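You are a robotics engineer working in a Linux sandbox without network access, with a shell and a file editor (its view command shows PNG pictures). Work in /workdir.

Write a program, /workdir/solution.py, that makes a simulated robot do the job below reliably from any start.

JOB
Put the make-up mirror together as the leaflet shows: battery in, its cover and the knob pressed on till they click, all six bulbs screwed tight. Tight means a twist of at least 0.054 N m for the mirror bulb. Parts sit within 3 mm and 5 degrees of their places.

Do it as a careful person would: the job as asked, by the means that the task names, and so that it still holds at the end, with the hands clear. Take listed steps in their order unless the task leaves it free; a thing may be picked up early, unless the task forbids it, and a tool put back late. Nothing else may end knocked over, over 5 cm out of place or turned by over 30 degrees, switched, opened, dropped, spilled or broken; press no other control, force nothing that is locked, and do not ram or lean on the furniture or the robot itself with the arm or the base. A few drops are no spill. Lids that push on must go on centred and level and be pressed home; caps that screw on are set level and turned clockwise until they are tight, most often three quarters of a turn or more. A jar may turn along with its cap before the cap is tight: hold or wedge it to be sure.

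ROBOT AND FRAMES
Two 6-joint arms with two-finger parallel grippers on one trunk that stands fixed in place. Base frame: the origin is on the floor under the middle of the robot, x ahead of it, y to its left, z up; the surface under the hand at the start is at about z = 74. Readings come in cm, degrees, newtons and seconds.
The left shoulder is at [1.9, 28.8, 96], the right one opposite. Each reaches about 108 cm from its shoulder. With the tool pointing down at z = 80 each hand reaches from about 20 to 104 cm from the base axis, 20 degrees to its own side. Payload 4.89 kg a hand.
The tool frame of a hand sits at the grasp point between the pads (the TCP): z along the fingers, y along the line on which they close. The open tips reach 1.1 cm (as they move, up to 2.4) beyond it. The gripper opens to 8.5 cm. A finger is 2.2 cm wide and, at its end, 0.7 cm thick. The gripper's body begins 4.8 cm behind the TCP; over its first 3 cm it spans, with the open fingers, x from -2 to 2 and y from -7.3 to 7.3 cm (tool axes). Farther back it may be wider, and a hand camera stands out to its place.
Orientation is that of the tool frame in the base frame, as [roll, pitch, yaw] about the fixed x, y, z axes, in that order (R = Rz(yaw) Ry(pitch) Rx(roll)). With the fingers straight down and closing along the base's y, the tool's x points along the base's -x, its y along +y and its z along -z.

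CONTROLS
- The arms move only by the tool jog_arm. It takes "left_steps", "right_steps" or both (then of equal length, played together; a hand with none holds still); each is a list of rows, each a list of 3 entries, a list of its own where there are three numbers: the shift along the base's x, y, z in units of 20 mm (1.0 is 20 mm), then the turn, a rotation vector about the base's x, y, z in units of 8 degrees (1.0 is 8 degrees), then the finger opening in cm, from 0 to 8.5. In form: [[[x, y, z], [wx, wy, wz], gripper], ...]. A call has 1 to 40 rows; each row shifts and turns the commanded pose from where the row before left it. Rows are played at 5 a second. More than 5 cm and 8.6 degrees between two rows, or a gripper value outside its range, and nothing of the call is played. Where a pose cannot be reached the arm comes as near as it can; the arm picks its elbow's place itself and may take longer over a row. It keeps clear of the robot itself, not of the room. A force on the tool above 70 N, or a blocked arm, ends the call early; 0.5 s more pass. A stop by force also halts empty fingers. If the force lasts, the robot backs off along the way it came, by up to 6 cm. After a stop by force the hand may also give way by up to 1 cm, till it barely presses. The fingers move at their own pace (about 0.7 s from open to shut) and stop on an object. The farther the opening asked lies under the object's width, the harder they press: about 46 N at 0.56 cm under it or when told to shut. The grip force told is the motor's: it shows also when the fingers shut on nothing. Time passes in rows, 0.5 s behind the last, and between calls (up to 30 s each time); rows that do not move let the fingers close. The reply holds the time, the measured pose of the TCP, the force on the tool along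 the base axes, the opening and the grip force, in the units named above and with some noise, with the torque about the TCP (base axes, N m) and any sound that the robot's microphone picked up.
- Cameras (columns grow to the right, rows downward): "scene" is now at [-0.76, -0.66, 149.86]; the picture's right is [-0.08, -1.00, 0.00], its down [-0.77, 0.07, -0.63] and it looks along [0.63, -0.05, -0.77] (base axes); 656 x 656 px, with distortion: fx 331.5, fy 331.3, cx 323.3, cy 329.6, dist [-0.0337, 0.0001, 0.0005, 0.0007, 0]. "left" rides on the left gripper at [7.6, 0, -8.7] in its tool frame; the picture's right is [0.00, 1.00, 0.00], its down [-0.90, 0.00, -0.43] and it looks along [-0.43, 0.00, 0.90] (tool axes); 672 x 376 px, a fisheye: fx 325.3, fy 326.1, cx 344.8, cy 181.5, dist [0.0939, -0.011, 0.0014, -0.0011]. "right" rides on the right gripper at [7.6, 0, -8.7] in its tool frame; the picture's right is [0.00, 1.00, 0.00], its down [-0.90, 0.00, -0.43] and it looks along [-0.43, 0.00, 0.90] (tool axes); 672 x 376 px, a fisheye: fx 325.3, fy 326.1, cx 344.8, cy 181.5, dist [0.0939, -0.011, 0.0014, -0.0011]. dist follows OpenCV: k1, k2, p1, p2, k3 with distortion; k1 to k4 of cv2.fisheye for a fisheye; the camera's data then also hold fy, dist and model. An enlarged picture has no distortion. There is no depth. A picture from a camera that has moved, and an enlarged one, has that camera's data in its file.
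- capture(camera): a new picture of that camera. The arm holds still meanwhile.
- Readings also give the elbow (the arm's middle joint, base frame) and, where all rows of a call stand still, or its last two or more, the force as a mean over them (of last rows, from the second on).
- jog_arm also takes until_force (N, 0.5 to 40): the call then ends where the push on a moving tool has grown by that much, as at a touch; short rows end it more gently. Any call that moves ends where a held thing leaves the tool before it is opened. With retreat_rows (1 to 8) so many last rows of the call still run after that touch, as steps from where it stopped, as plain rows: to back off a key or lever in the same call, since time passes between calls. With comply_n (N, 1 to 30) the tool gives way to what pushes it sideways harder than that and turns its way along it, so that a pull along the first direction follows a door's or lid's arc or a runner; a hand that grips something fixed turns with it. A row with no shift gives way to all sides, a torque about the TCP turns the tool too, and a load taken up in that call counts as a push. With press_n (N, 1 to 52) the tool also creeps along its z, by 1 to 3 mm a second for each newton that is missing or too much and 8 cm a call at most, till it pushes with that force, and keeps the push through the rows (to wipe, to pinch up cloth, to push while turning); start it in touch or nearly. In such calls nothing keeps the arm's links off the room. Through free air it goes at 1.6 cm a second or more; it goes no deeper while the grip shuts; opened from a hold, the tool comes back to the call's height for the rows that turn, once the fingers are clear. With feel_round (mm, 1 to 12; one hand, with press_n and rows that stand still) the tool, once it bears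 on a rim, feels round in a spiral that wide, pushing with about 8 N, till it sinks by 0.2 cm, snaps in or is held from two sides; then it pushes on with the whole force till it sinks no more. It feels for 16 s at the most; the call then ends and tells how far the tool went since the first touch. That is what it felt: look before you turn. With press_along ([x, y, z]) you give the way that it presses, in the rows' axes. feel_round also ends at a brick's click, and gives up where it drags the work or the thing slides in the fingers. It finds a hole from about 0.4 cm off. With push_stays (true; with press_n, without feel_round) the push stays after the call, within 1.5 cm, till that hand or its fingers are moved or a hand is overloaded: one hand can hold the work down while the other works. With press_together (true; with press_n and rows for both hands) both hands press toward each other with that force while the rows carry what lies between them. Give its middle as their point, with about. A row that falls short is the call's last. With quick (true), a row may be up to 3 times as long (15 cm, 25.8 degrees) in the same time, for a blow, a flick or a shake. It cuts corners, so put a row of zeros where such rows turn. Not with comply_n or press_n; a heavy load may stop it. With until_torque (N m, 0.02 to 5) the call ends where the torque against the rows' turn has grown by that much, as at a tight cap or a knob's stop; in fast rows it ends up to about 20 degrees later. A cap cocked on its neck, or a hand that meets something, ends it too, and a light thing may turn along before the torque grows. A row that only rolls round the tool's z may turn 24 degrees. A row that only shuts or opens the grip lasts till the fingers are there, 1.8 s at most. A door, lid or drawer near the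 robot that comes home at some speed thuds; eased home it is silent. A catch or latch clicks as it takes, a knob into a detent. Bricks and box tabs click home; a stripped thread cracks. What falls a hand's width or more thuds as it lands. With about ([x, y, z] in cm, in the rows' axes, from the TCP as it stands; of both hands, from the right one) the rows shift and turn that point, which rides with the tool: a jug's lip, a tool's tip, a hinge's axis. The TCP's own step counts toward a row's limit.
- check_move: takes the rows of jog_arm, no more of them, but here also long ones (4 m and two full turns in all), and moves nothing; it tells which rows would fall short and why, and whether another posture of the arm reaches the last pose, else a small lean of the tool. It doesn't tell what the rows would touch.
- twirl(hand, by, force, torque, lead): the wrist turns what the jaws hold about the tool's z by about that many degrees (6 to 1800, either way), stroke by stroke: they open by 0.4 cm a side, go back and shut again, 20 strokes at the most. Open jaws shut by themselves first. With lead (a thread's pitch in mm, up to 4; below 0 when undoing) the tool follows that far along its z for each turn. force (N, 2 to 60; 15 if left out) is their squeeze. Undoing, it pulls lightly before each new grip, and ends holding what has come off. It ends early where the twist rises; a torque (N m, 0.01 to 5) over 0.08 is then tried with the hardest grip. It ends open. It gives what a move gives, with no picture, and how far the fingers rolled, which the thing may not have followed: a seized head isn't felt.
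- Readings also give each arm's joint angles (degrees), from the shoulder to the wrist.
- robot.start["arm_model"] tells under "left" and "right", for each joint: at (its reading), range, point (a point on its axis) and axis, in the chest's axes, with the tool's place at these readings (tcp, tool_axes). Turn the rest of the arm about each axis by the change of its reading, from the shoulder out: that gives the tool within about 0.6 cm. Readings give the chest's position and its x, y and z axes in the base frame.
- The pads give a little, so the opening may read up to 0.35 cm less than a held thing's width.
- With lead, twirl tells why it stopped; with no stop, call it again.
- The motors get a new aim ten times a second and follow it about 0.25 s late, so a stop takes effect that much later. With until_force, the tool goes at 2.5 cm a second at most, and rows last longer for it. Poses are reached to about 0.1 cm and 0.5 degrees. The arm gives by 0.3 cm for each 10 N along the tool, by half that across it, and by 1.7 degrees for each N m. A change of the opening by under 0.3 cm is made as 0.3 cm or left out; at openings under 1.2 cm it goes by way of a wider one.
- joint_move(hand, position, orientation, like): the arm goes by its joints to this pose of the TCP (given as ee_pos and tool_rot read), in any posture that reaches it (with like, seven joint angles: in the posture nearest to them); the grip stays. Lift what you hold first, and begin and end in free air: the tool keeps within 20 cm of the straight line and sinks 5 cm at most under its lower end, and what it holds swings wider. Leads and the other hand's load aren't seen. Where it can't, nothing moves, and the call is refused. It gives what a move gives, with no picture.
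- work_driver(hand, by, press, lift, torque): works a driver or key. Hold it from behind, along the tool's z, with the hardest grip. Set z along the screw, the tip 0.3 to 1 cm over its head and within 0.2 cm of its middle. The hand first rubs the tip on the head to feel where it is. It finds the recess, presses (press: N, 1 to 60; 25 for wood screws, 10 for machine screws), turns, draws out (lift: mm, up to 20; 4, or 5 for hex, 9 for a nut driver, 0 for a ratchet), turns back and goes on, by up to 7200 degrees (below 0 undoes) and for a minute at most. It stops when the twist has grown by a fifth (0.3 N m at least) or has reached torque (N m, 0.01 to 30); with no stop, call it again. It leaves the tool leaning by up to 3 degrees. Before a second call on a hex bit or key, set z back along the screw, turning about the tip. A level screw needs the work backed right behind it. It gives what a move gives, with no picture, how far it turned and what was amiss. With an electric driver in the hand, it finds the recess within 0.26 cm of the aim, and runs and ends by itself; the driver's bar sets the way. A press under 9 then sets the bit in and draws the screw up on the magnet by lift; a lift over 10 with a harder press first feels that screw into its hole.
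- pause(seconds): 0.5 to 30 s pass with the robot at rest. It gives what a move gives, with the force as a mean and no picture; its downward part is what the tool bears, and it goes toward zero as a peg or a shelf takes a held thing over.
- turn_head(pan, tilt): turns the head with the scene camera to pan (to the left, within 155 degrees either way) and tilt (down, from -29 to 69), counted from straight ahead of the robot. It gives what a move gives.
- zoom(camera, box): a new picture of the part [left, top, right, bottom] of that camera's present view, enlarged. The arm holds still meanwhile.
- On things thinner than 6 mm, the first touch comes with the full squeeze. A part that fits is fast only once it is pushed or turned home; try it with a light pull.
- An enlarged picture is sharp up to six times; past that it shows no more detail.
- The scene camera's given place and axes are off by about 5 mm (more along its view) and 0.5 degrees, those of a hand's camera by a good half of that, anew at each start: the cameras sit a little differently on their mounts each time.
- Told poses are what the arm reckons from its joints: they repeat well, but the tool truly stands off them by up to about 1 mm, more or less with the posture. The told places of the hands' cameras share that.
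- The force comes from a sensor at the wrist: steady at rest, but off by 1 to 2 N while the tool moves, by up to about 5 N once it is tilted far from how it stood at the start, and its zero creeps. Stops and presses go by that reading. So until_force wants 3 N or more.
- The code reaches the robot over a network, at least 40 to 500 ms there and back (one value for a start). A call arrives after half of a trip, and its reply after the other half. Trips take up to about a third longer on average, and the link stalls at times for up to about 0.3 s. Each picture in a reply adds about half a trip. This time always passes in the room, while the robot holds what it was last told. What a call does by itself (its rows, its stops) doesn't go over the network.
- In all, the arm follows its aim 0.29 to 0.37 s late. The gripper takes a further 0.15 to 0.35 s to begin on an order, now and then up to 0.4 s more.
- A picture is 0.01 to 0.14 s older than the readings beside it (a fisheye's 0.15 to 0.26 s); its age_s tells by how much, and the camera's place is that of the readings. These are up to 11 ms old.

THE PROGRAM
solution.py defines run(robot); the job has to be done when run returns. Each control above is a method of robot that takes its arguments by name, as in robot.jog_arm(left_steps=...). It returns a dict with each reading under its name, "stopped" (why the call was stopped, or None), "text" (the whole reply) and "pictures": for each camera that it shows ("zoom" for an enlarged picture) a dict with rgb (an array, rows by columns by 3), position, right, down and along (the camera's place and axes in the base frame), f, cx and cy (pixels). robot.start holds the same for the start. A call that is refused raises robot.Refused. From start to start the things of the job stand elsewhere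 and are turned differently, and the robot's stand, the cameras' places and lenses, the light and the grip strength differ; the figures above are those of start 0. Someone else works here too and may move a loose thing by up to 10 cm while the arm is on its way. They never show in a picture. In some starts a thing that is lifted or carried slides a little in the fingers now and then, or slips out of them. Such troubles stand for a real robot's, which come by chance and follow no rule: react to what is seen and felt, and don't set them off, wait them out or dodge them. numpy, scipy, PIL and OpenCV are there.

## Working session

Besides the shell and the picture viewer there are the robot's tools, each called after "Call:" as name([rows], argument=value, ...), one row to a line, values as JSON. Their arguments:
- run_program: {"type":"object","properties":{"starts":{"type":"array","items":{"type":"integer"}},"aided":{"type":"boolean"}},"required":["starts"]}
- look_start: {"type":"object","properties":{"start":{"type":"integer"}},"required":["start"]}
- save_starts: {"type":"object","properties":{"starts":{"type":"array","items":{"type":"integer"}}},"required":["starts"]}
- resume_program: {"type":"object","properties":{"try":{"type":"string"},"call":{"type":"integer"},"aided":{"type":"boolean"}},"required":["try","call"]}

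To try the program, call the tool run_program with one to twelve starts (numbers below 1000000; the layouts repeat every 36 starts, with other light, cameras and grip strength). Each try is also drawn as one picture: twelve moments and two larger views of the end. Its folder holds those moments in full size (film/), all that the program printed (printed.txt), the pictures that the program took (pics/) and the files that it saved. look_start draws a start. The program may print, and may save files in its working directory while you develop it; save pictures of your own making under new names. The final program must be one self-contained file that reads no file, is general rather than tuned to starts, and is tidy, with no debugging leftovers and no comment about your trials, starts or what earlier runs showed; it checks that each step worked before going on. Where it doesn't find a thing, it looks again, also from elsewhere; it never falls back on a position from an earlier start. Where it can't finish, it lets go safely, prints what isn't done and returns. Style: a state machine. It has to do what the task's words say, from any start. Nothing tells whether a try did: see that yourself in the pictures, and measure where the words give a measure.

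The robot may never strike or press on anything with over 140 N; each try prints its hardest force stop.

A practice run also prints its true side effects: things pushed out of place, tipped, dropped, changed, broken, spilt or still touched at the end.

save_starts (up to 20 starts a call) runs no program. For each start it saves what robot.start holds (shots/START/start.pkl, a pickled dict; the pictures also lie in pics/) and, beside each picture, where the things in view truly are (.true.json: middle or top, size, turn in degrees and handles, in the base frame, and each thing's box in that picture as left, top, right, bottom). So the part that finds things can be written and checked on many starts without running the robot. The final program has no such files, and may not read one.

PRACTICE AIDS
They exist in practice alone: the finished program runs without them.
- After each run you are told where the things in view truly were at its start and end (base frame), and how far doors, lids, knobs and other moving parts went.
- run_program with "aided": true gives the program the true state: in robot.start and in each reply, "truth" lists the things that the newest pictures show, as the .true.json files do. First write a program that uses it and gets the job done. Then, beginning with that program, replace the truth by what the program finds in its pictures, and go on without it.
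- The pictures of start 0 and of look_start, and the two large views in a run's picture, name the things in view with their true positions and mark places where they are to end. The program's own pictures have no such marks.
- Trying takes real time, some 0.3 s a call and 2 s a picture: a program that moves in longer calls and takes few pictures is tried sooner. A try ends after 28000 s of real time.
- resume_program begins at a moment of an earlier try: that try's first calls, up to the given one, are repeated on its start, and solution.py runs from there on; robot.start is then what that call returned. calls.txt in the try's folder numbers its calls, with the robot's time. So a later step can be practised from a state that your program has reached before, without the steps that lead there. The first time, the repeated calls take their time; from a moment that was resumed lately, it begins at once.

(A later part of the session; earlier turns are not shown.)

```bash
cd /workdir/dev/src; cat a_geom.py b_kit.py
```

```text
"""Puts the make-up mirror together: battery, cover, knob, frame and six bulbs.

Lengths are in cm, angles in degrees, poses are 4 x 4 matrices in the base frame.
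"""
from dataclasses import dataclass, field
from itertools import product

import cv2
import numpy as np
from scipy.sparse.csgraph import dijkstra
from scipy.spatial import ConvexHull
from scipy.spatial.transform import Rotation

HANDS = ('left', 'right')
OTHER = {'left': 'right', 'right': 'left'}
X, Y, Z = np.eye(3)


# ---------------------------------------------------------------- poses

def unit(v):
    v = np.asarray(v, float)
    return v / np.maximum(np.linalg.norm(v, axis=-1, keepdims=True), 1e-12)


def motion(delta):
    """Pose from a shift and a rotation vector; takes one or many."""
    delta = np.asarray(delta, float)
    T = np.zeros(delta.shape[:-1] + (4, 4))
    T[..., :3, :3] = Rotation.from_rotvec(delta[..., 3:], degrees=True).as_matrix()
    T[..., :3, 3] = delta[..., :3]
    T[..., 3, 3] = 1
    return T


def shift(x, y, z):
    return motion([x, y, z, 0, 0, 0])


def turn(axis, angle):
    return motion(np.r_[0, 0, 0, np.multiply(axis, angle)])


def pose_of(point, z_axis, x_hint):
    z = unit(z_axis)
    x = unit(x_hint - z * np.dot(x_hint, z))
    T = shift(*point)
    T[:3, :3] = np.c_[x, np.cross(z, x), z]
    return T


def inverse(T):
    return np.linalg.inv(T)


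def moved(T, points):
    """Points given in the frame T, in the frame that T is given in."""
    return np.asarray(points, float) @ np.swapaxes(T[..., :3, :3], -1, -2) + (
        T[:3, 3] if T.ndim == 2 else T[..., None, :3, 3])


def step_between(A, B):
    """Shift and rotation vector, along the base axes, that lead from A to B."""
    spin = Rotation.from_matrix(B[..., :3, :3] @ np.swapaxes(A[..., :3, :3], -1, -2))
    return np.concatenate([B[..., :3, 3] - A[..., :3, 3], spin.as_rotvec(degrees=True)], -1)


def stepped(T, step):
    out = motion(step) @ shift(*-T[:3, 3]) @ T
    out[..., :3, 3] += T[:3, 3]
    return out


def distance(A, B):
    return float(np.linalg.norm(A[:3, 3] - B[:3, 3]))


def angle_between(u, v):
    return float(np.degrees(np.arccos(np.clip(unit(u) @ unit(v), -1, 1))))


def yaw_of(T):
    return float(np.degrees(np.arctan2(T[1, 0], T[0, 0])))


# ---------------------------------------------------------------- the arms

SIDE = {'left': -1.0, 'right': 1.0}
SHOULDER = {'left': np.array([6.0, 42.0, 96.0]), 'right': np.array([6.0, -42.0, 96.0])}
UPPER_ARM, FOREARM, WRIST_OFFSET, WRIST_LINK, TOOL_LENGTH = 42.5, 39.2, 13.4, 10.0, 24.2
# The joints' ranges, less a margin at their ends and at the stretched elbow.
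WORK_RANGE = np.array([[-130, 130], [-85, 106], [9, 162], [-60, 267], [-164, 164], [-168, 168]], float)
PARKS = [np.array([a, -24.0, 82.0, 64.0, 90.0, a]) for a in (-20.0, 10.0, -55.0, 35.0)]


def arm_axes(hand, swing):
    """Directions along and across the plane in which the arm folds."""
    zero = np.zeros_like(swing)
    return (np.stack([np.cos(swing), SIDE[hand] * np.sin(swing), zero], -1),
            np.stack([-np.sin(swing), SIDE[hand] * np.cos(swing), zero], -1))


def in_plane(ahead, pitch):
    return np.sin(pitch)[:, None] * ahead + np.cos(pitch)[:, None] * Z


def forward(hand, q):
    """Tool poses for rows of joint angles, and the two ends of each of the arm's links."""
    swing, lift, bend, nod, wag, roll = np.radians(np.atleast_2d(q)).T
    ahead, across = arm_axes(hand, swing)
    pitch = lift + bend - nod + np.pi / 2
    shoulder = np.broadcast_to(SHOULDER[hand], ahead.shape)
    elbow = shoulder + UPPER_ARM * in_plane(ahead, lift)
    wrist = elbow + FOREARM * in_plane(ahead, lift + bend)
    link = in_plane(ahead, pitch)
    knee = wrist + WRIST_OFFSET * across
    centre = knee + WRIST_LINK * link
    z = np.cos(wag)[:, None] * across + np.sin(wag)[:, None] * in_plane(ahead, pitch + np.pi / 2)
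    x = -np.cos(roll)[:, None] * link - SIDE[hand] * np.sin(roll)[:, None] * np.cross(z, link)
    T = np.zeros((len(z), 4, 4))
    T[:, :3] = np.stack([x, np.cross(z, x), z, centre + TOOL_LENGTH * z], -1)
    T[:, 3, 3] = 1
    links = [(shoulder - 12 * Z, shoulder + 2 * Z),
             (shoulder + 3.8 * across, shoulder + 15.8 * across),
             (shoulder + 13.8 * across, elbow + 13.8 * across),
             (elbow + 2.7 * across, elbow + 14.7 * across),
             (elbow + 0.7 * across, wrist + 0.7 * across),
             (wrist - 1.3 * across, wrist + 12.7 * across),
             (knee - link, centre + link),
             (centre - z, centre + 9 * z)]
    return T, links


def backward(hand, T, wrist_sign):
    """Joint angles for many tool poses with the wrist bent one way; NaN where out of reach."""
    T = np.reshape(T, (-1, 4, 4))
    z = T[:, :3, 2]
    centre = T[:, :3, 3] - TOOL_LENGTH * z - SHOULDER[hand]
    with np.errstate(invalid='ignore'):
        swing = (np.arctan2(SIDE[hand] * centre[:, 1], centre[:, 0])
                 - np.arcsin(WRIST_OFFSET / np.hypot(centre[:, 0], centre[:, 1])))
        ahead, across = arm_axes(hand, swing)
        wag = wrist_sign * np.arccos(np.clip((z * across).sum(1), -1, 1))
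        pitch = np.arctan2(wrist_sign * (z * ahead).sum(1), wrist_sign * z[:, 2]) - np.pi / 2
        out = (centre * ahead).sum(1) - WRIST_LINK * np.sin(pitch)
        up = centre[:, 2] - WRIST_LINK * np.cos(pitch)
        bend = np.arccos((out ** 2 + up ** 2 - UPPER_ARM ** 2 - FOREARM ** 2) / (2 * UPPER_ARM * FOREARM))
    lift = np.arctan2(out, up) - np.arctan2(FOREARM * np.sin(bend), UPPER_ARM + FOREARM * np.cos(bend))
    link = in_plane(ahead, pitch)
    x = T[:, :3, 0]
    roll = np.arctan2(-SIDE[hand] * (x * np.cross(z, link)).sum(1), -(x * link).sum(1))
    q = np.degrees(np.stack([swing, lift, bend, lift + bend + np.pi / 2 - pitch, wag, roll], -1))
    q[:, 3] = (q[:, 3] + 76) % 360 - 76
    return q


def workable(q):
    with np.errstate(invalid='ignore'):
        return ((q >= WORK_RANGE[:, 0]) & (q <= WORK_RANGE[:, 1])).all(-1)


def tip_reach(opening):
    """How far the fingertips stand out beyond the TCP."""
    return np.sqrt(5.75 ** 2 - (opening / 2 - 0.55) ** 2) - 3.3


LINK_RADII = (6.0, 6.0, 5.0, 5.5, 3.8, 4.0, 4.0, 4.0)
LINK_BALLS = (3, 3, 9, 3, 10, 4, 4, 4)
LINK_OF_BALL = np.repeat(np.arange(8), LINK_BALLS)
BALL_RADII = np.repeat(LINK_RADII, LINK_BALLS)


def link_balls(links):
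    return np.concatenate([a[:, None] + np.linspace(0, 1, n)[:, None] * (b - a)[:, None]
                           for (a, b), n in zip(links, LINK_BALLS)], 1)


def gripper_balls(opening):
    """Balls (x, y, z, radius) in the tool frame that wrap fingers, body and camera."""
    tip, pad = tip_reach(opening), opening / 2
    finger = [(x, pad + 0.36, tip - back, 0.52) for x in (-0.75, 0, 0.75) for back in (0.36, 1.2)]
    finger += [(x, pad + 0.65, tip - 2.3, 0.85) for x in (-0.5, 0.5)]
    finger += [(x, pad + 1.1, tip - 3.9, 1.25) for x in (-0.7, 0.7)]
    finger += [(0, pad + 2.3, tip - 4.3, 1.15), (0, pad / 2 + 4.15, tip / 2 - 5.65, 1.3),
               (0, 5.9, -7.0, 1.4), (0, 2.2, -7.0, 2.5), (-4.3, 1.0, -9.2, 1.8), (8.0, 0.9, -9.5, 2.5)]
    body = [(0, 0, -10.0, 4.35), (0, 0, -13.0, 4.35), (-4.3, 0, -11.0, 1.8),
            (7.6, 0, -11.0, 2.5), (5.2, 0, -12.0, 1.6)]
    finger = np.array(finger)
    return np.vstack([finger, finger * [1, -1, 1, 1], body])


# ---------------------------------------------------------------- keeping clear

def block(centre, size, radius=0.0):
    """A box with rounded edges: its pose, the half sizes of its core and the rounding."""
    return shift(*centre), np.maximum(np.divide(size, 2.0) - radius, 0), radius


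def placed(T, blocks):
    return [(T @ pose, half, radius) for pose, half, radius in blocks]


def balls_of(blocks):
    """Balls that stand for blocks while they are carried."""
    balls = []
    for pose, half, radius in blocks:
        grid = [np.linspace(-h, h, int(np.ceil(h / 1.6)) + 1) for h in half]
        balls += [(*point, radius + 0.1) for point in moved(pose, list(product(*grid)))]
    return np.array(balls)


def block_gaps(points, blocks):
    """Distance from each point to the nearest of the blocks."""
    flat = points.reshape(-1, 3).astype(np.float32)
    gaps = np.full(len(flat), np.inf, np.float32)
    for pose, half, radius in blocks:
        over = np.abs((flat - pose[:3, 3].astype(np.float32)) @ pose[:3, :3].astype(np.float32))
        over -= half.astype(np.float32)
        inside = np.minimum(np.maximum(np.maximum(over[:, 0], over[:, 1]), over[:, 2]), 0)
        np.maximum(over, 0, out=over)
        np.minimum(gaps, np.sqrt(np.einsum('ij,ij->i', over, over)) + inside - np.float32(radius), out=gaps)
    return gaps.reshape(points.shape[:-1])


def ball_gap(a, a_radii, b, b_radii):
    """Smallest gap between two sets of balls, for each row of the first."""
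    squares = (a * a).sum(-1)[..., :, None] + (b * b).sum(-1)[..., None, :] - 2 * a @ np.swapaxes(b, -1, -2)
    return (np.sqrt(np.maximum(squares, 0)) - a_radii[:, None] - b_radii).min((-1, -2))


ROBOT_BLOCKS = [block((1.5, 0, 70), (29, 112, 19.6)), block((-9.5, 0, 115), (11, 11, 80), 5.5),
                block((-5, 0, 152), (22, 22, 16), 6)]


class Space:
    """The room that one arm has, with the other arm standing still."""

    def __init__(self, hand, blocks, other_q, opening, load=()):
        self.hand, self.blocks = hand, ROBOT_BLOCKS + blocks
        self.tool = gripper_balls(opening)
        if load:
            balls = balls_of(load)
            balls[:, 3] += 0.06 * np.linalg.norm(balls[:, :3], axis=1)      # it may tilt between the pads
            self.tool = np.vstack([self.tool, balls])
        T, links = forward(OTHER[hand], other_q)
        gripper = gripper_balls(8.5)
        self.other = np.vstack([link_balls(links)[0], moved(T[0], gripper[:, :3])])
        self.other_radii = np.r_[BALL_RADII, gripper[:, 3]]

    def gaps(self, q):
        """Spare room at each row of joint angles; below zero the arm comes too close."""
        T, links = forward(self.hand, q)
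        arm = link_balls(links)
        balls = np.concatenate([arm, moved(T, self.tool[:, :3])], 1)
        radii = np.r_[BALL_RADII, self.tool[:, 3]]
        link = np.r_[LINK_OF_BALL, np.full(len(self.tool), 8)]

        def own(near, far):
            return ball_gap(balls[:, near], radii[near], balls[:, far], radii[far])

        free = link >= 2
        room = block_gaps(balls[:, free], self.blocks) - (radii + 1.6 * (link < 8))[free]
        return np.min([room.min(1), own(link >= 5, link <= 2) - 3.3,
                       own(link == 8, (link == 3) | (link == 4)) - 2.0,
                       ball_gap(balls, radii, self.other, self.other_radii) - 3.5], 0)

    def rate(self, stations, wrist_sign, slack=0.0):
        """For sequences of tool poses (n, k, 4, 4): the least spare room, and the joint angles."""
        n, k = stations.shape[:2]
        q = backward(self.hand, stations, wrist_sign).reshape(n, k, 6)
        with np.errstate(invalid='ignore'):
            good = (workable(q) & (np.abs(q[..., 4]) > 7)).all(1)
            good &= (np.abs(np.diff(q, axis=1)) < 60).all((1, 2))
        room = np.full(n, -np.inf)
        for i in range(k):
            if good.any():
                gaps = self.gaps(q[good, i]) + slack
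                room[good] = gaps if i == 0 else np.minimum(room[good], gaps)
                good &= room >= 0
        return room, q

    def route(self, start, goal):
        """Joint angles to pass through, in straight lines, from start to goal; None if there is no way."""
        ends = np.array([start, goal])
        end_room = np.minimum(self.gaps(ends) - 0.15, 1.0)
        if end_room[1] < -0.6:
            return None
        if self.line_is_free(start, goal, end_room):
            return ends
        rng = np.random.default_rng(0)
        for spread in (12, 28, 50):
            nodes = np.vstack([ends, self.waypoints(ends, spread, rng)])
            room = np.r_[end_room, np.ones(len(nodes) - 2)]
            tcp = forward(self.hand, nodes)[0][:, :3, 3]
            cost = (np.linalg.norm((nodes[:, None] - nodes) * [1, 1, 1, 0.5, 0.5, 0.3], axis=-1)
                    + np.linalg.norm(tcp[:, None] - tcp, axis=-1) + 4)
            known = set()
            for _ in range(400):
                length, before = dijkstra(cost, indices=1, return_predecessors=True)
                if not np.isfinite(length[0]):
                    break
                chain = [0]
                while chain[-1] != 1:
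                    chain.append(before[chain[-1]])
                for i, j in zip(chain, chain[1:]):
                    if (i, j) not in known and not self.line_is_free(nodes[i], nodes[j], room[[i, j]]):
                        cost[i, j] = cost[j, i] = np.inf
                        break
                    known.add((i, j))
                else:
                    return nodes[chain]
        return None

    def way_out(self, q, narrower):
        """The nearest joint angles above or behind these that are free in a narrower space too, or None."""
        T = forward(self.hand, q)[0][0]
        homeward = unit((SHOULDER[self.hand] - T[:3, 3]) * (1, 1, 0))
        ways = sorted(product((0, 2, 4, 7, 11), (0, 3, 6), (0, 0.7)), key=lambda way: way[0] * (1 + way[2]) + way[1])
        tools = np.array([shift(*(up * (Z + home * homeward))) @ T @ shift(0, 0, -back) for up, back, home in ways])
        nodes = np.vstack([q, backward(self.hand, tools[1:], np.sign(q[4]))])
        nodes = nodes[workable(nodes)]
        nodes = nodes[np.abs(nodes - q).max(1) < 45]
        room = np.array([min(self.gaps(q)[0] - 0.15, 0.3), 0.3])
        clear = nodes[narrower.gaps(nodes) > 0.3] if len(nodes) else []
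        return next((node for node in clear if self.line_is_free(q, node, room)), None)

    def waypoints(self, ends, spread, rng):
        """Free postures above and behind the two ends, and around the line between them."""
        found = [PARKS[0]]
        for q, T in zip(ends, forward(self.hand, ends)[0]):
            near = [shift(0, 0, up) @ T @ shift(0, 0, -back) for up in (0, 4, 10, 22) for back in (0, 5, 12)]
            found += list(backward(self.hand, np.array(near[1:]), np.sign(q[4])))
        share = rng.uniform(0, 1, (120, 1)) + rng.normal(0, spread / 100, (120, 6))
        around = ends[0] + np.clip(share, 0, 1) * (ends[1] - ends[0])
        around += rng.normal(0, spread, (120, 6)) * [0.6, 0.5, 0.6, 1, 1, 1] - [0, spread / 3, 0, 0, 0, 0]
        nodes = np.vstack([found, around])
        nodes = nodes[workable(nodes)]
        nodes = nodes[np.abs(nodes[:, 4]) > 16]
        return nodes[self.gaps(nodes) > 1.2][:70]

    def line_is_free(self, a, b, end_room):
        travel = np.abs(b - a) @ [1.5, 1.4, 1.0, 0.5, 0.4, 0.25]
        share = np.linspace(0, 1, int(travel / 2.0) + 3)
        # The room asked for grows from what the ends have to a full centimetre.
        wanted = np.minimum(np.minimum(end_room[0] + 0.08 * travel * share,
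                                       end_room[1] + 0.08 * travel * (1 - share)), 1.0)
        q = a + share[:, None] * (b - a)
        return all((self.gaps(q[part]) >= wanted[part]).all() for part in (slice(2, None, 5), slice(None)))


# ---------------------------------------------------------------- the kit
# Board: origin on its top under the foot, x to the right, y to the back.
# Foot: origin in the middle of its top face.  Frame: origin in the middle of its body, z out of the glass.
# Bulb: origin in the middle of the globe, z away from the thread.  Other parts: origin in their middle.

TABLE_Z, BOARD_Z = 74.0, 74.8
FOOT_HEIGHT = 1.6
BOARD_MIDDLE, BOARD_SIZE = np.array([-1.0, -4.0]), np.array([72.0, 32.0])
RINGS = [(x, y) for y in (6.5, -2.0) for x in (15.5, 23.0, 30.5)]
RING_HEIGHT = 1.4
SOCKETS = [(x, y) for y in (-7.8, 0.0, 7.8) for x in (-7.6, 7.6)]
SOCKET_MOUTH = 2.1
BULB_TIP, BULB_COLLAR = 3.65, 2.45
SIZE = {'battery': (6.2, 3.2, 2.0), 'cover': (7.75, 4.7, 2.5), 'knob': (2.6, 2.6, 1.7)}
RESTING_HEIGHT = {'battery': 1.0, 'cover': 1.25, 'knob': 0.85, 'bulb': 1.7, 'frame': 0.9, 'foot': FOOT_HEIGHT}
FOOT_ON_BOARD = shift(0, 0, FOOT_HEIGHT)
FRAME_IN_CRADLE = shift(-24.5, -1.0, 3.3)
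SEAT = {'battery': shift(-4, -3, 1.0), 'cover': shift(-4, -3, 1.25), 'knob': shift(6, -3, 1.15),
        'frame': shift(0, 3.5, 18.5) @ turn(X, 90)}
LEAFLET_FACE = shift(0, -9.3, 0) @ turn(X, 60)
STEM_WIDTH = 4.0
LEANS = (0, 7, 14, 21)  # how far off its axis a standing bulb may be taken
LOOK_BACK = 5.5         # how far behind a grasp the hand stops to look

BLOCKS = {
    'board': [block((*BOARD_MIDDLE, -5), (*BOARD_SIZE, 10)), block((0, 0, -10.8), (400, 400, 20)),
              block((0, 70, 60), (400, 44, 200)), block((-90, 40, 60), (50, 140, 200)),
              block((-24.5, -1, 1.6), (23, 22, 3.2))]
    + [block((-24.5 + x, -13.1, 1.6), (1.6, 1.2, 3.2)) for x in (-5.3, 5.3)]
    + [block((x, y, 0), (2.5, 2.5, 2 * RING_HEIGHT + 0.3), 0.9) for x, y in RINGS],
    'foot': [block((0, 0, -0.8), (20, 13.5, 1.6), 0.6), block((0, 3.5, 1.8), (5.3, 3.0, 3.6)),
             block((-4, -3, 0.4), (7, 3.9, 0.8)), block((6, -3, 0.5), (0.6, 0.6, 1.0))],
    'frame': [block((0, 0, 0), (20, 23, 1.8), 0.3), block((0, -15, 0), (STEM_WIDTH, 7, 1.8))]
    + [block((x, y, 1.3), (2.4, 2.4, 1.6), 0.8) for x, y in SOCKETS],
    'leaflet': placed(LEAFLET_FACE, [block((0, 14.85, -1.4), (42.8, 30.2, 3.2)), block((0, 10, -4), (42.8, 20, 8))])
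    + [block((0, 6, 10), (42.8, 8, 20)), block((0, 7, 13.2), (42.8, 3.4, 26.5))],
    'battery': [block((0, 0, 0), SIZE['battery'], 0.2)],
    'cover': [block((0, 0, 0), SIZE['cover'], 0.2)],
    'knob': [block((0, 0, 0), SIZE['knob'], 0.7)],
    'bulb': [block((0, 0, 0), (3.4, 3.4, 4.2), 1.7), block((0, 0, -2.0), (1.9, 1.9, 1.9), 0.95),
             block((0, 0, -3.0), (1.3, 1.3, 1.3), 0.65)],
}
# Ways of turning a part that leave it the same.
SAME = {'battery': [turn(Z, a) for a in (0, 180)], 'cover': [turn(Z, a) for a in (0, 180)],
        'knob': [turn(Z, a) for a in range(0, 360, 20)], 'bulb': [turn(Z, a) for a in range(0, 360, 15)],
        'frame': [np.eye(4)], 'foot': [np.eye(4)]}


@dataclass(eq=False)
class Thing:
    kind: str
    pose: np.ndarray
    place: object = None    # None while loose, else 'seat', ('ring', index) or ('socket', index)
    fast: bool = False      # clicked home or screwed tight
    lost: bool = False      # no longer where its pose says


@dataclass
class Grasp:
    tool: np.ndarray        # the tool's pose in the part's frame
    width: float
    dislike: float
    look: np.ndarray = None     # the tool's pose for a last look at the part

    def __post_init__(self):
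        if self.look is None:
            self.look = self.tool @ shift(0, 0, -LOOK_BACK)


def pinch(point, down, across, tilt, width, beyond, dislike):
    """Pads closing along `across` on `point`, the tips `beyond` it, the fingers tilted off `down`."""
    tool = pose_of(point, down, np.cross(across, down)) @ turn(Y, tilt)
    return Grasp(tool @ shift(0, 0, beyond - tip_reach(width)), width, dislike)


def flat_grasps(kind, tips_above_bottom, sides):
    """Grasps from above that leave the part's lower rim free."""
    grasps = []
    for (across, width, dislike), tilt, higher in product(sides, (0, -12, 12, -25, 25), (0, 0.35)):
        lowest = tips_above_bottom + higher - SIZE[kind][2] / 2
        point = (0, 0, lowest + 1.1 * abs(np.sin(np.radians(tilt))))
        grasps.append(pinch(point, -Z, across, tilt, width, 0, dislike + abs(tilt) / 30 + 2 * higher))
    return grasps


def lying_bulb_grasps(bulb):
    """Grasps of the globe from above; those slanting toward the thread can stand the bulb up."""
    side = unit(np.cross(bulb[2, :3], Z))
    grasps = []
    for slant, lean, beyond in product((40, 32, 48, 56, 64, 90, 115), (0, -15, 15, -30, 30), (1.0, 0.65)):
        across = turn(Z, lean)[:3, :3] @ side
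        dislike = abs(slant - 42) / 40 + abs(lean) / 30 + (1 - beyond)
        grasps.append(pinch((0, 0, 0), -Z, across, -slant, 3.4, beyond, dislike))
        if slant > 50:
            grasps.append(pinch((0, 0, 0), -Z, -across, slant, 3.4, beyond, dislike + 2))
    return grasps


def stem_grasps():
    """Grasps of the frame; only with the stem in the middle of the pads does it not sag between them."""
    grasps = []
    for tilt, beyond in product((15, 20, 25, 10, 5, 2.5, 0), (2.05, 1.3, 0.35)):
        point = (0, -13.05 - tilt / 60, 0)
        grasp = pinch(point, -Z, X, -tilt, STEM_WIDTH, beyond, abs(tilt - 15) / 20 + 4 * (beyond < 2))
        grasp.look = pinch(point, -Z, X, 8, STEM_WIDTH, beyond, 0).look
        grasps.append(grasp)
    return grasps


def grasps_for(kind, pose):
    if kind == 'battery':
        return flat_grasps(kind, 1.05, [(Y, 3.2, 0), (-Y, 3.2, 0), (X, 6.2, 1), (-X, 6.2, 1)])
    if kind == 'cover':
        return flat_grasps(kind, 1.05, [(Y, 4.7, 0), (-Y, 4.7, 0)])
    if kind == 'knob':
        return flat_grasps(kind, 0.45, [(T[:3, 0], 2.6, 0) for T in SAME[kind]])
    if kind == 'frame':
        return stem_grasps()
    if kind == 'foot':
        return [pinch((0, 3.5, 2.6), -Z, way * across, tilt, width, 1.9, abs(tilt) / 30 + dislike)
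                for (across, width, dislike), way, tilt in product([(Y, 3.0, 0), (X, 5.3, 1)], (1, -1), (0, -15, 15))]
    if pose[2, 2] > 0.9:
        return [pinch((0, 0, 0), -Z, T[:3, 1], -lean, 3.4, 2.0, lean / 5) for lean in LEANS for T in SAME[kind]]
    return lying_bulb_grasps(pose)


AXIAL_GRASP = pinch((0, 0, 0), -Z, Y, 0, 3.4, 2.0, 0).tool
```

```bash
cd /workdir/dev/src; cat c_plan.py
```

```text
# ---------------------------------------------------------------- choosing arm, grasp and posture

JAW_PLAY = 1.5          # how much wider than a part the jaws open
LIFT = 2.5
SLACK = 0.2             # how much of the planned room may be lost to what the close look shows
FRAME_DROPS = (0.3, 0.9, 1.5)   # heights over its seat at which the frame may be let go
STROKE_STEP = 15.0
TWIRL_ROOM = 120.0      # the least turn that the wrist needs to twirl
UNSEEN_TABLE = block((90, 0, 52), (140, 300, 100))


@dataclass
class Goal:
    """Where a part is to be let go, in the frame of the thing that takes it, and how far above that it hovers."""
    base: Thing
    offset: np.ndarray
    place: object = None
    hover: float = 2.0
    dislike: float = 0.0

    @property
    def pose(self):
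        return self.base.pose @ self.offset


@dataclass
class Transfer:
    hand: str
    park: np.ndarray    # joint angles of the other arm
    grasp: Grasp
    sign: float         # the way that the wrist is bent
    goal: Goal
    cost: float


@dataclass
class Stroke:
    hand: str
    park: np.ndarray
    sign: float
    start: float        # the bulb's clockwise angle in its socket when the turn begins
    length: float


def opening_for(width):
    return min(width + JAW_PLAY, 8.5)


def pick_stations(source, grasps):
    return source @ np.array([[grasp.tool, grasp.tool @ shift(0, 0, -2.5), grasp.look] for grasp in grasps])


def put_stations(goals, tools):
    """Where the hand lets go, hovers and backs off to, for goals and the tool's poses in the part's frame."""
    tools = np.array([goal.pose for goal in goals]) @ tools
    raised = tools.copy()
    raised[:, 2, 3] += [goal.hover for goal in goals]
    return np.stack([tools, raised, tools @ shift(0, 0, -3.5)], 1)


def in_socket(frame, index, depth=BULB_TIP - BULB_COLLAR):
    """Pose of a bulb whose tip is that deep in a socket; by default right home."""
    return frame @ shift(*SOCKETS[index], SOCKET_MOUTH + BULB_TIP - depth)


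def strain(room, sign, q):
    """How little a posture is liked: for lack of room, a flipped wrist or a stretched elbow."""
    cost = 3 * np.clip(0.4 - room, 0, 0.4) + 0.3 * (sign < 0) + np.clip(40 - np.nan_to_num(q[:, 2]), 0, 40) / 30
    return np.where(room >= 0, cost, np.inf)


def effort(q, other_q):
    return np.nan_to_num(np.abs(q - other_q)) @ np.array([3, 3, 3, 2, 2, 1.5]) / 1000


def postures(space, stations, slack=0.0):
    """Cost, wrist sign and first joint angles for each sequence of tool poses."""
    room, q = space.rate(stations, 1.0, slack)
    sign = np.ones(len(room))
    rest = np.flatnonzero(room < 0)
    if len(rest):
        room[rest], q[rest] = space.rate(stations[rest], -1.0, slack)
        sign[rest] = -1
    return strain(room, sign, q[:, 0]), sign, q[:, 0]


class Scene:
    """What is known of the things on the table, and what the arms can do among them."""

    def __init__(self):
        self.things = []

    def every(self, kind):
        return [thing for thing in self.things if thing.kind == kind]

    def one(self, kind):
        return next(iter(self.every(kind)), None)

    def at(self, place):
        return next((thing for thing in self.things if thing.place == place), None)

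    def riders(self, thing):
        """The parts that are mounted on a thing and go where it goes."""
        bulbs = [bulb for bulb in self.every('bulb') if bulb.place and bulb.place[0] == 'socket']
        seated = [part for part in self.things if part.place == 'seat']
        return {'frame': bulbs, 'foot': seated + bulbs}.get(thing.kind, [])

    def update(self, thing, pose):
        for rider in self.riders(thing):
            rider.pose = pose @ inverse(thing.pose) @ rider.pose
        thing.pose, thing.lost = pose, False

    def blocks(self, *without):
        without = [*without, *(rider for thing in without if thing for rider in self.riders(thing))]
        return [b for thing in self.things if thing not in without for b in placed(thing.pose, BLOCKS[thing.kind])]

    def blockers(self, *without):
        return [(thing.pose, SHAPE[thing.kind]) for thing in self.things if thing not in without]

    def clutter(self):
        """A block over the table in which something may lie that is not known."""
        board = self.one('board')
        return placed(board.pose, [block((0, 0, 0), (130, 70, 12.4))]) if board else [UNSEEN_TABLE]

    def has_room(self, kind, pose, gap, *without):
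        balls = balls_of(placed(pose, BLOCKS[kind]))
        return (block_gaps(balls[:, :3], self.blocks(*without)) - balls[:, 3]).min() > gap

    # -- goals

    def ring_pose(self, index):
        return self.one('board').pose @ shift(*RINGS[index], RING_HEIGHT + BULB_COLLAR)

    def free_rings(self, bulb):
        return [i for i in range(len(RINGS)) if self.has_room('bulb', self.ring_pose(i), 0.2, self.one('board'), bulb)]

    def ring_goals(self, rings):
        return [Goal(self.one('board'), shift(*RINGS[i], RING_HEIGHT + BULB_COLLAR) @ T, ('ring', i), 2.2)
                for i in rings for T in SAME['bulb']]

    def seat_goals(self, kind):
        foot = self.one('foot')
        if kind == 'frame':
            return [Goal(foot, shift(0, 0, drop) @ SEAT[kind], 'seat', 4.9 - drop, drop) for drop in FRAME_DROPS]
        return [Goal(foot, SEAT[kind] @ T, 'seat', 2.4) for T in SAME[kind]]

    def resting_goals(self, thing):
        """Free level places on the board and the table, the nearest first, with the part turned in several ways."""
        board = self.one('board')
        if thing.kind == 'frame':
            return [Goal(board, FRAME_IN_CRADLE, hover=3.0)]
        if thing.kind == 'foot':
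            return [Goal(board, FOOT_ON_BOARD)]
        lying = np.eye(4)
        if thing.kind == 'bulb':
            lying = turn(X, 90) @ turn(Z, 90 - np.degrees(np.arctan2(thing.pose[2, 1], thing.pose[2, 0])))
        spots = [(x, y, 0) for x in range(-10, 31, 8) for y in (-15, -11)]
        spots += [(x, y, TABLE_Z - BOARD_Z) for x in (42, 48) for y in range(-12, 19, 7)]
        offsets = [shift(x, y, z + RESTING_HEIGHT[thing.kind]) @ turn(Z, angle) @ lying
                   for (x, y, z), angle in product(spots, range(0, 360, 45))]
        goals = [Goal(board, offset) for offset in offsets
                 if self.has_room(thing.kind, shift(0, 0, 1) @ board.pose @ offset, 0.5, thing)]
        return sorted(goals, key=lambda goal: distance(goal.pose, thing.pose))

    # -- plans

    def transfer(self, thing, goals, hands=HANDS, parks=PARKS[:1], source=None):
        """The best way for one hand to take a thing to one of the goals, or None."""
        source = thing.pose if source is None else source
        grasps = grasps_for(thing.kind, source) if goals else []
        blocks = self.blocks(thing)
        best = None
        for park, hand, width in product(parks, hands, sorted({grasp.width for grasp in grasps})):
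            if best and park is not best.park:
                break
            group = [grasp for grasp in grasps if grasp.width == width]
            space = Space(hand, blocks, park, opening_for(width))
            cost, sign, q = postures(space, pick_stations(source, group))
            cost += [grasp.dislike for grasp in group]
            order = [i for i in np.argsort(cost) if np.isfinite(cost[i])]
            for first in range(0, len(order), 6):
                if best and best.cost < cost[order[first]] + 0.3:
                    break
                index, ends = map(list, zip(*product(order[first:first + 6], goals)))
                total, _, put_q = postures(space, put_stations(ends, np.array([group[i].tool for i in index])))
                total += cost[index] + [goal.dislike for goal in ends] + effort(put_q, q[index])
                k = int(np.argmin(total))
                if np.isfinite(total[k]) and (best is None or total[k] < best.cost):
                    best = Transfer(hand, park, group[index[k]], sign[index[k]], ends[k], total[k])
        return best

    def relay(self, thing, goals):
        """A transfer to a resting place from which the thing can be taken to one of the goals, or None."""
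        places = self.resting_goals(thing)
        for first in range(0, len(places), 16):
            batch = places[first:first + 16]
            while step := self.transfer(thing, batch):
                if self.transfer(thing, goals, source=step.goal.pose):
                    return step
                batch = [goal for goal in batch if goal is not step.goal]
        return None

    def stroke(self, frame, index, hand, park, tool, held=None, slack=0.0):
        """The longest clockwise turn that a hand can give a bulb at a socket of the frame so placed.

        `tool` is the tool's pose in the bulb's frame.
        """
        bulbs = [b for i in range(len(SOCKETS)) if i != index for b in placed(in_socket(frame, i), BLOCKS['bulb'])]
        blocks = self.blocks(self.one('frame'), held) + placed(frame, BLOCKS['frame']) + bulbs
        space = Space(hand, blocks, park, opening_for(3.4))
        angles = np.arange(0, 720, STROKE_STEP)
        rolled = motion([(0, 0, 0, 0, 0, -angle) for angle in angles]) @ tool
        stations = np.stack([in_socket(frame, index, depth) @ rolled for depth in (-1.5, 1.2)], 1)
        best = Stroke(hand, park, 1.0, 0.0, 0.0)
        for sign in (1.0, -1.0):
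            room, q = space.rate(stations, sign, slack)
            joined = (room[1:] >= 0) & (room[:-1] >= 0) & (np.abs(np.diff(q[:, 0], axis=0)).max(1) < 2 * STROKE_STEP)
            run = max(np.split(angles, np.flatnonzero(~joined) + 1), key=len)
            if run[-1] - run[0] > best.length:
                best = Stroke(hand, park, sign, run[0], run[-1] - run[0])
        return best

    def screwing(self, frame, index, hands=HANDS):
        """The hand and posture with the most room to twirl a bulb in that socket, or None."""
        for park in PARKS:
            best = max((self.stroke(frame, index, hand, park, AXIAL_GRASP) for hand in hands), key=lambda s: s.length)
            if best.length >= TWIRL_ROOM:
                return best
        return None

    def sockets_in_reach(self, foot):
        return all(self.screwing(foot @ SEAT['frame'], index) for index in range(len(SOCKETS)))

    def better_foot_place(self):
        """A place close to the foot's own from which all six sockets of the standing frame are in reach."""
        board, foot = self.one('board'), self.one('foot')
        for angle, (x, y) in product((0, 10, -10, 24, -24), [(0, 4.2), (2, 3.7), (-2, 3.7), (4.2, 0), (-4.2, 0),
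                                                             (0, -4.2), (0, 0)]):
            goal = Goal(board, FOOT_ON_BOARD @ shift(x, y, 0) @ turn(Z, angle))
            if (self.has_room('foot', shift(0, 0, 0.8) @ goal.pose, 0.2, foot)
                    and self.sockets_in_reach(goal.pose)):
                return goal
        return None
```

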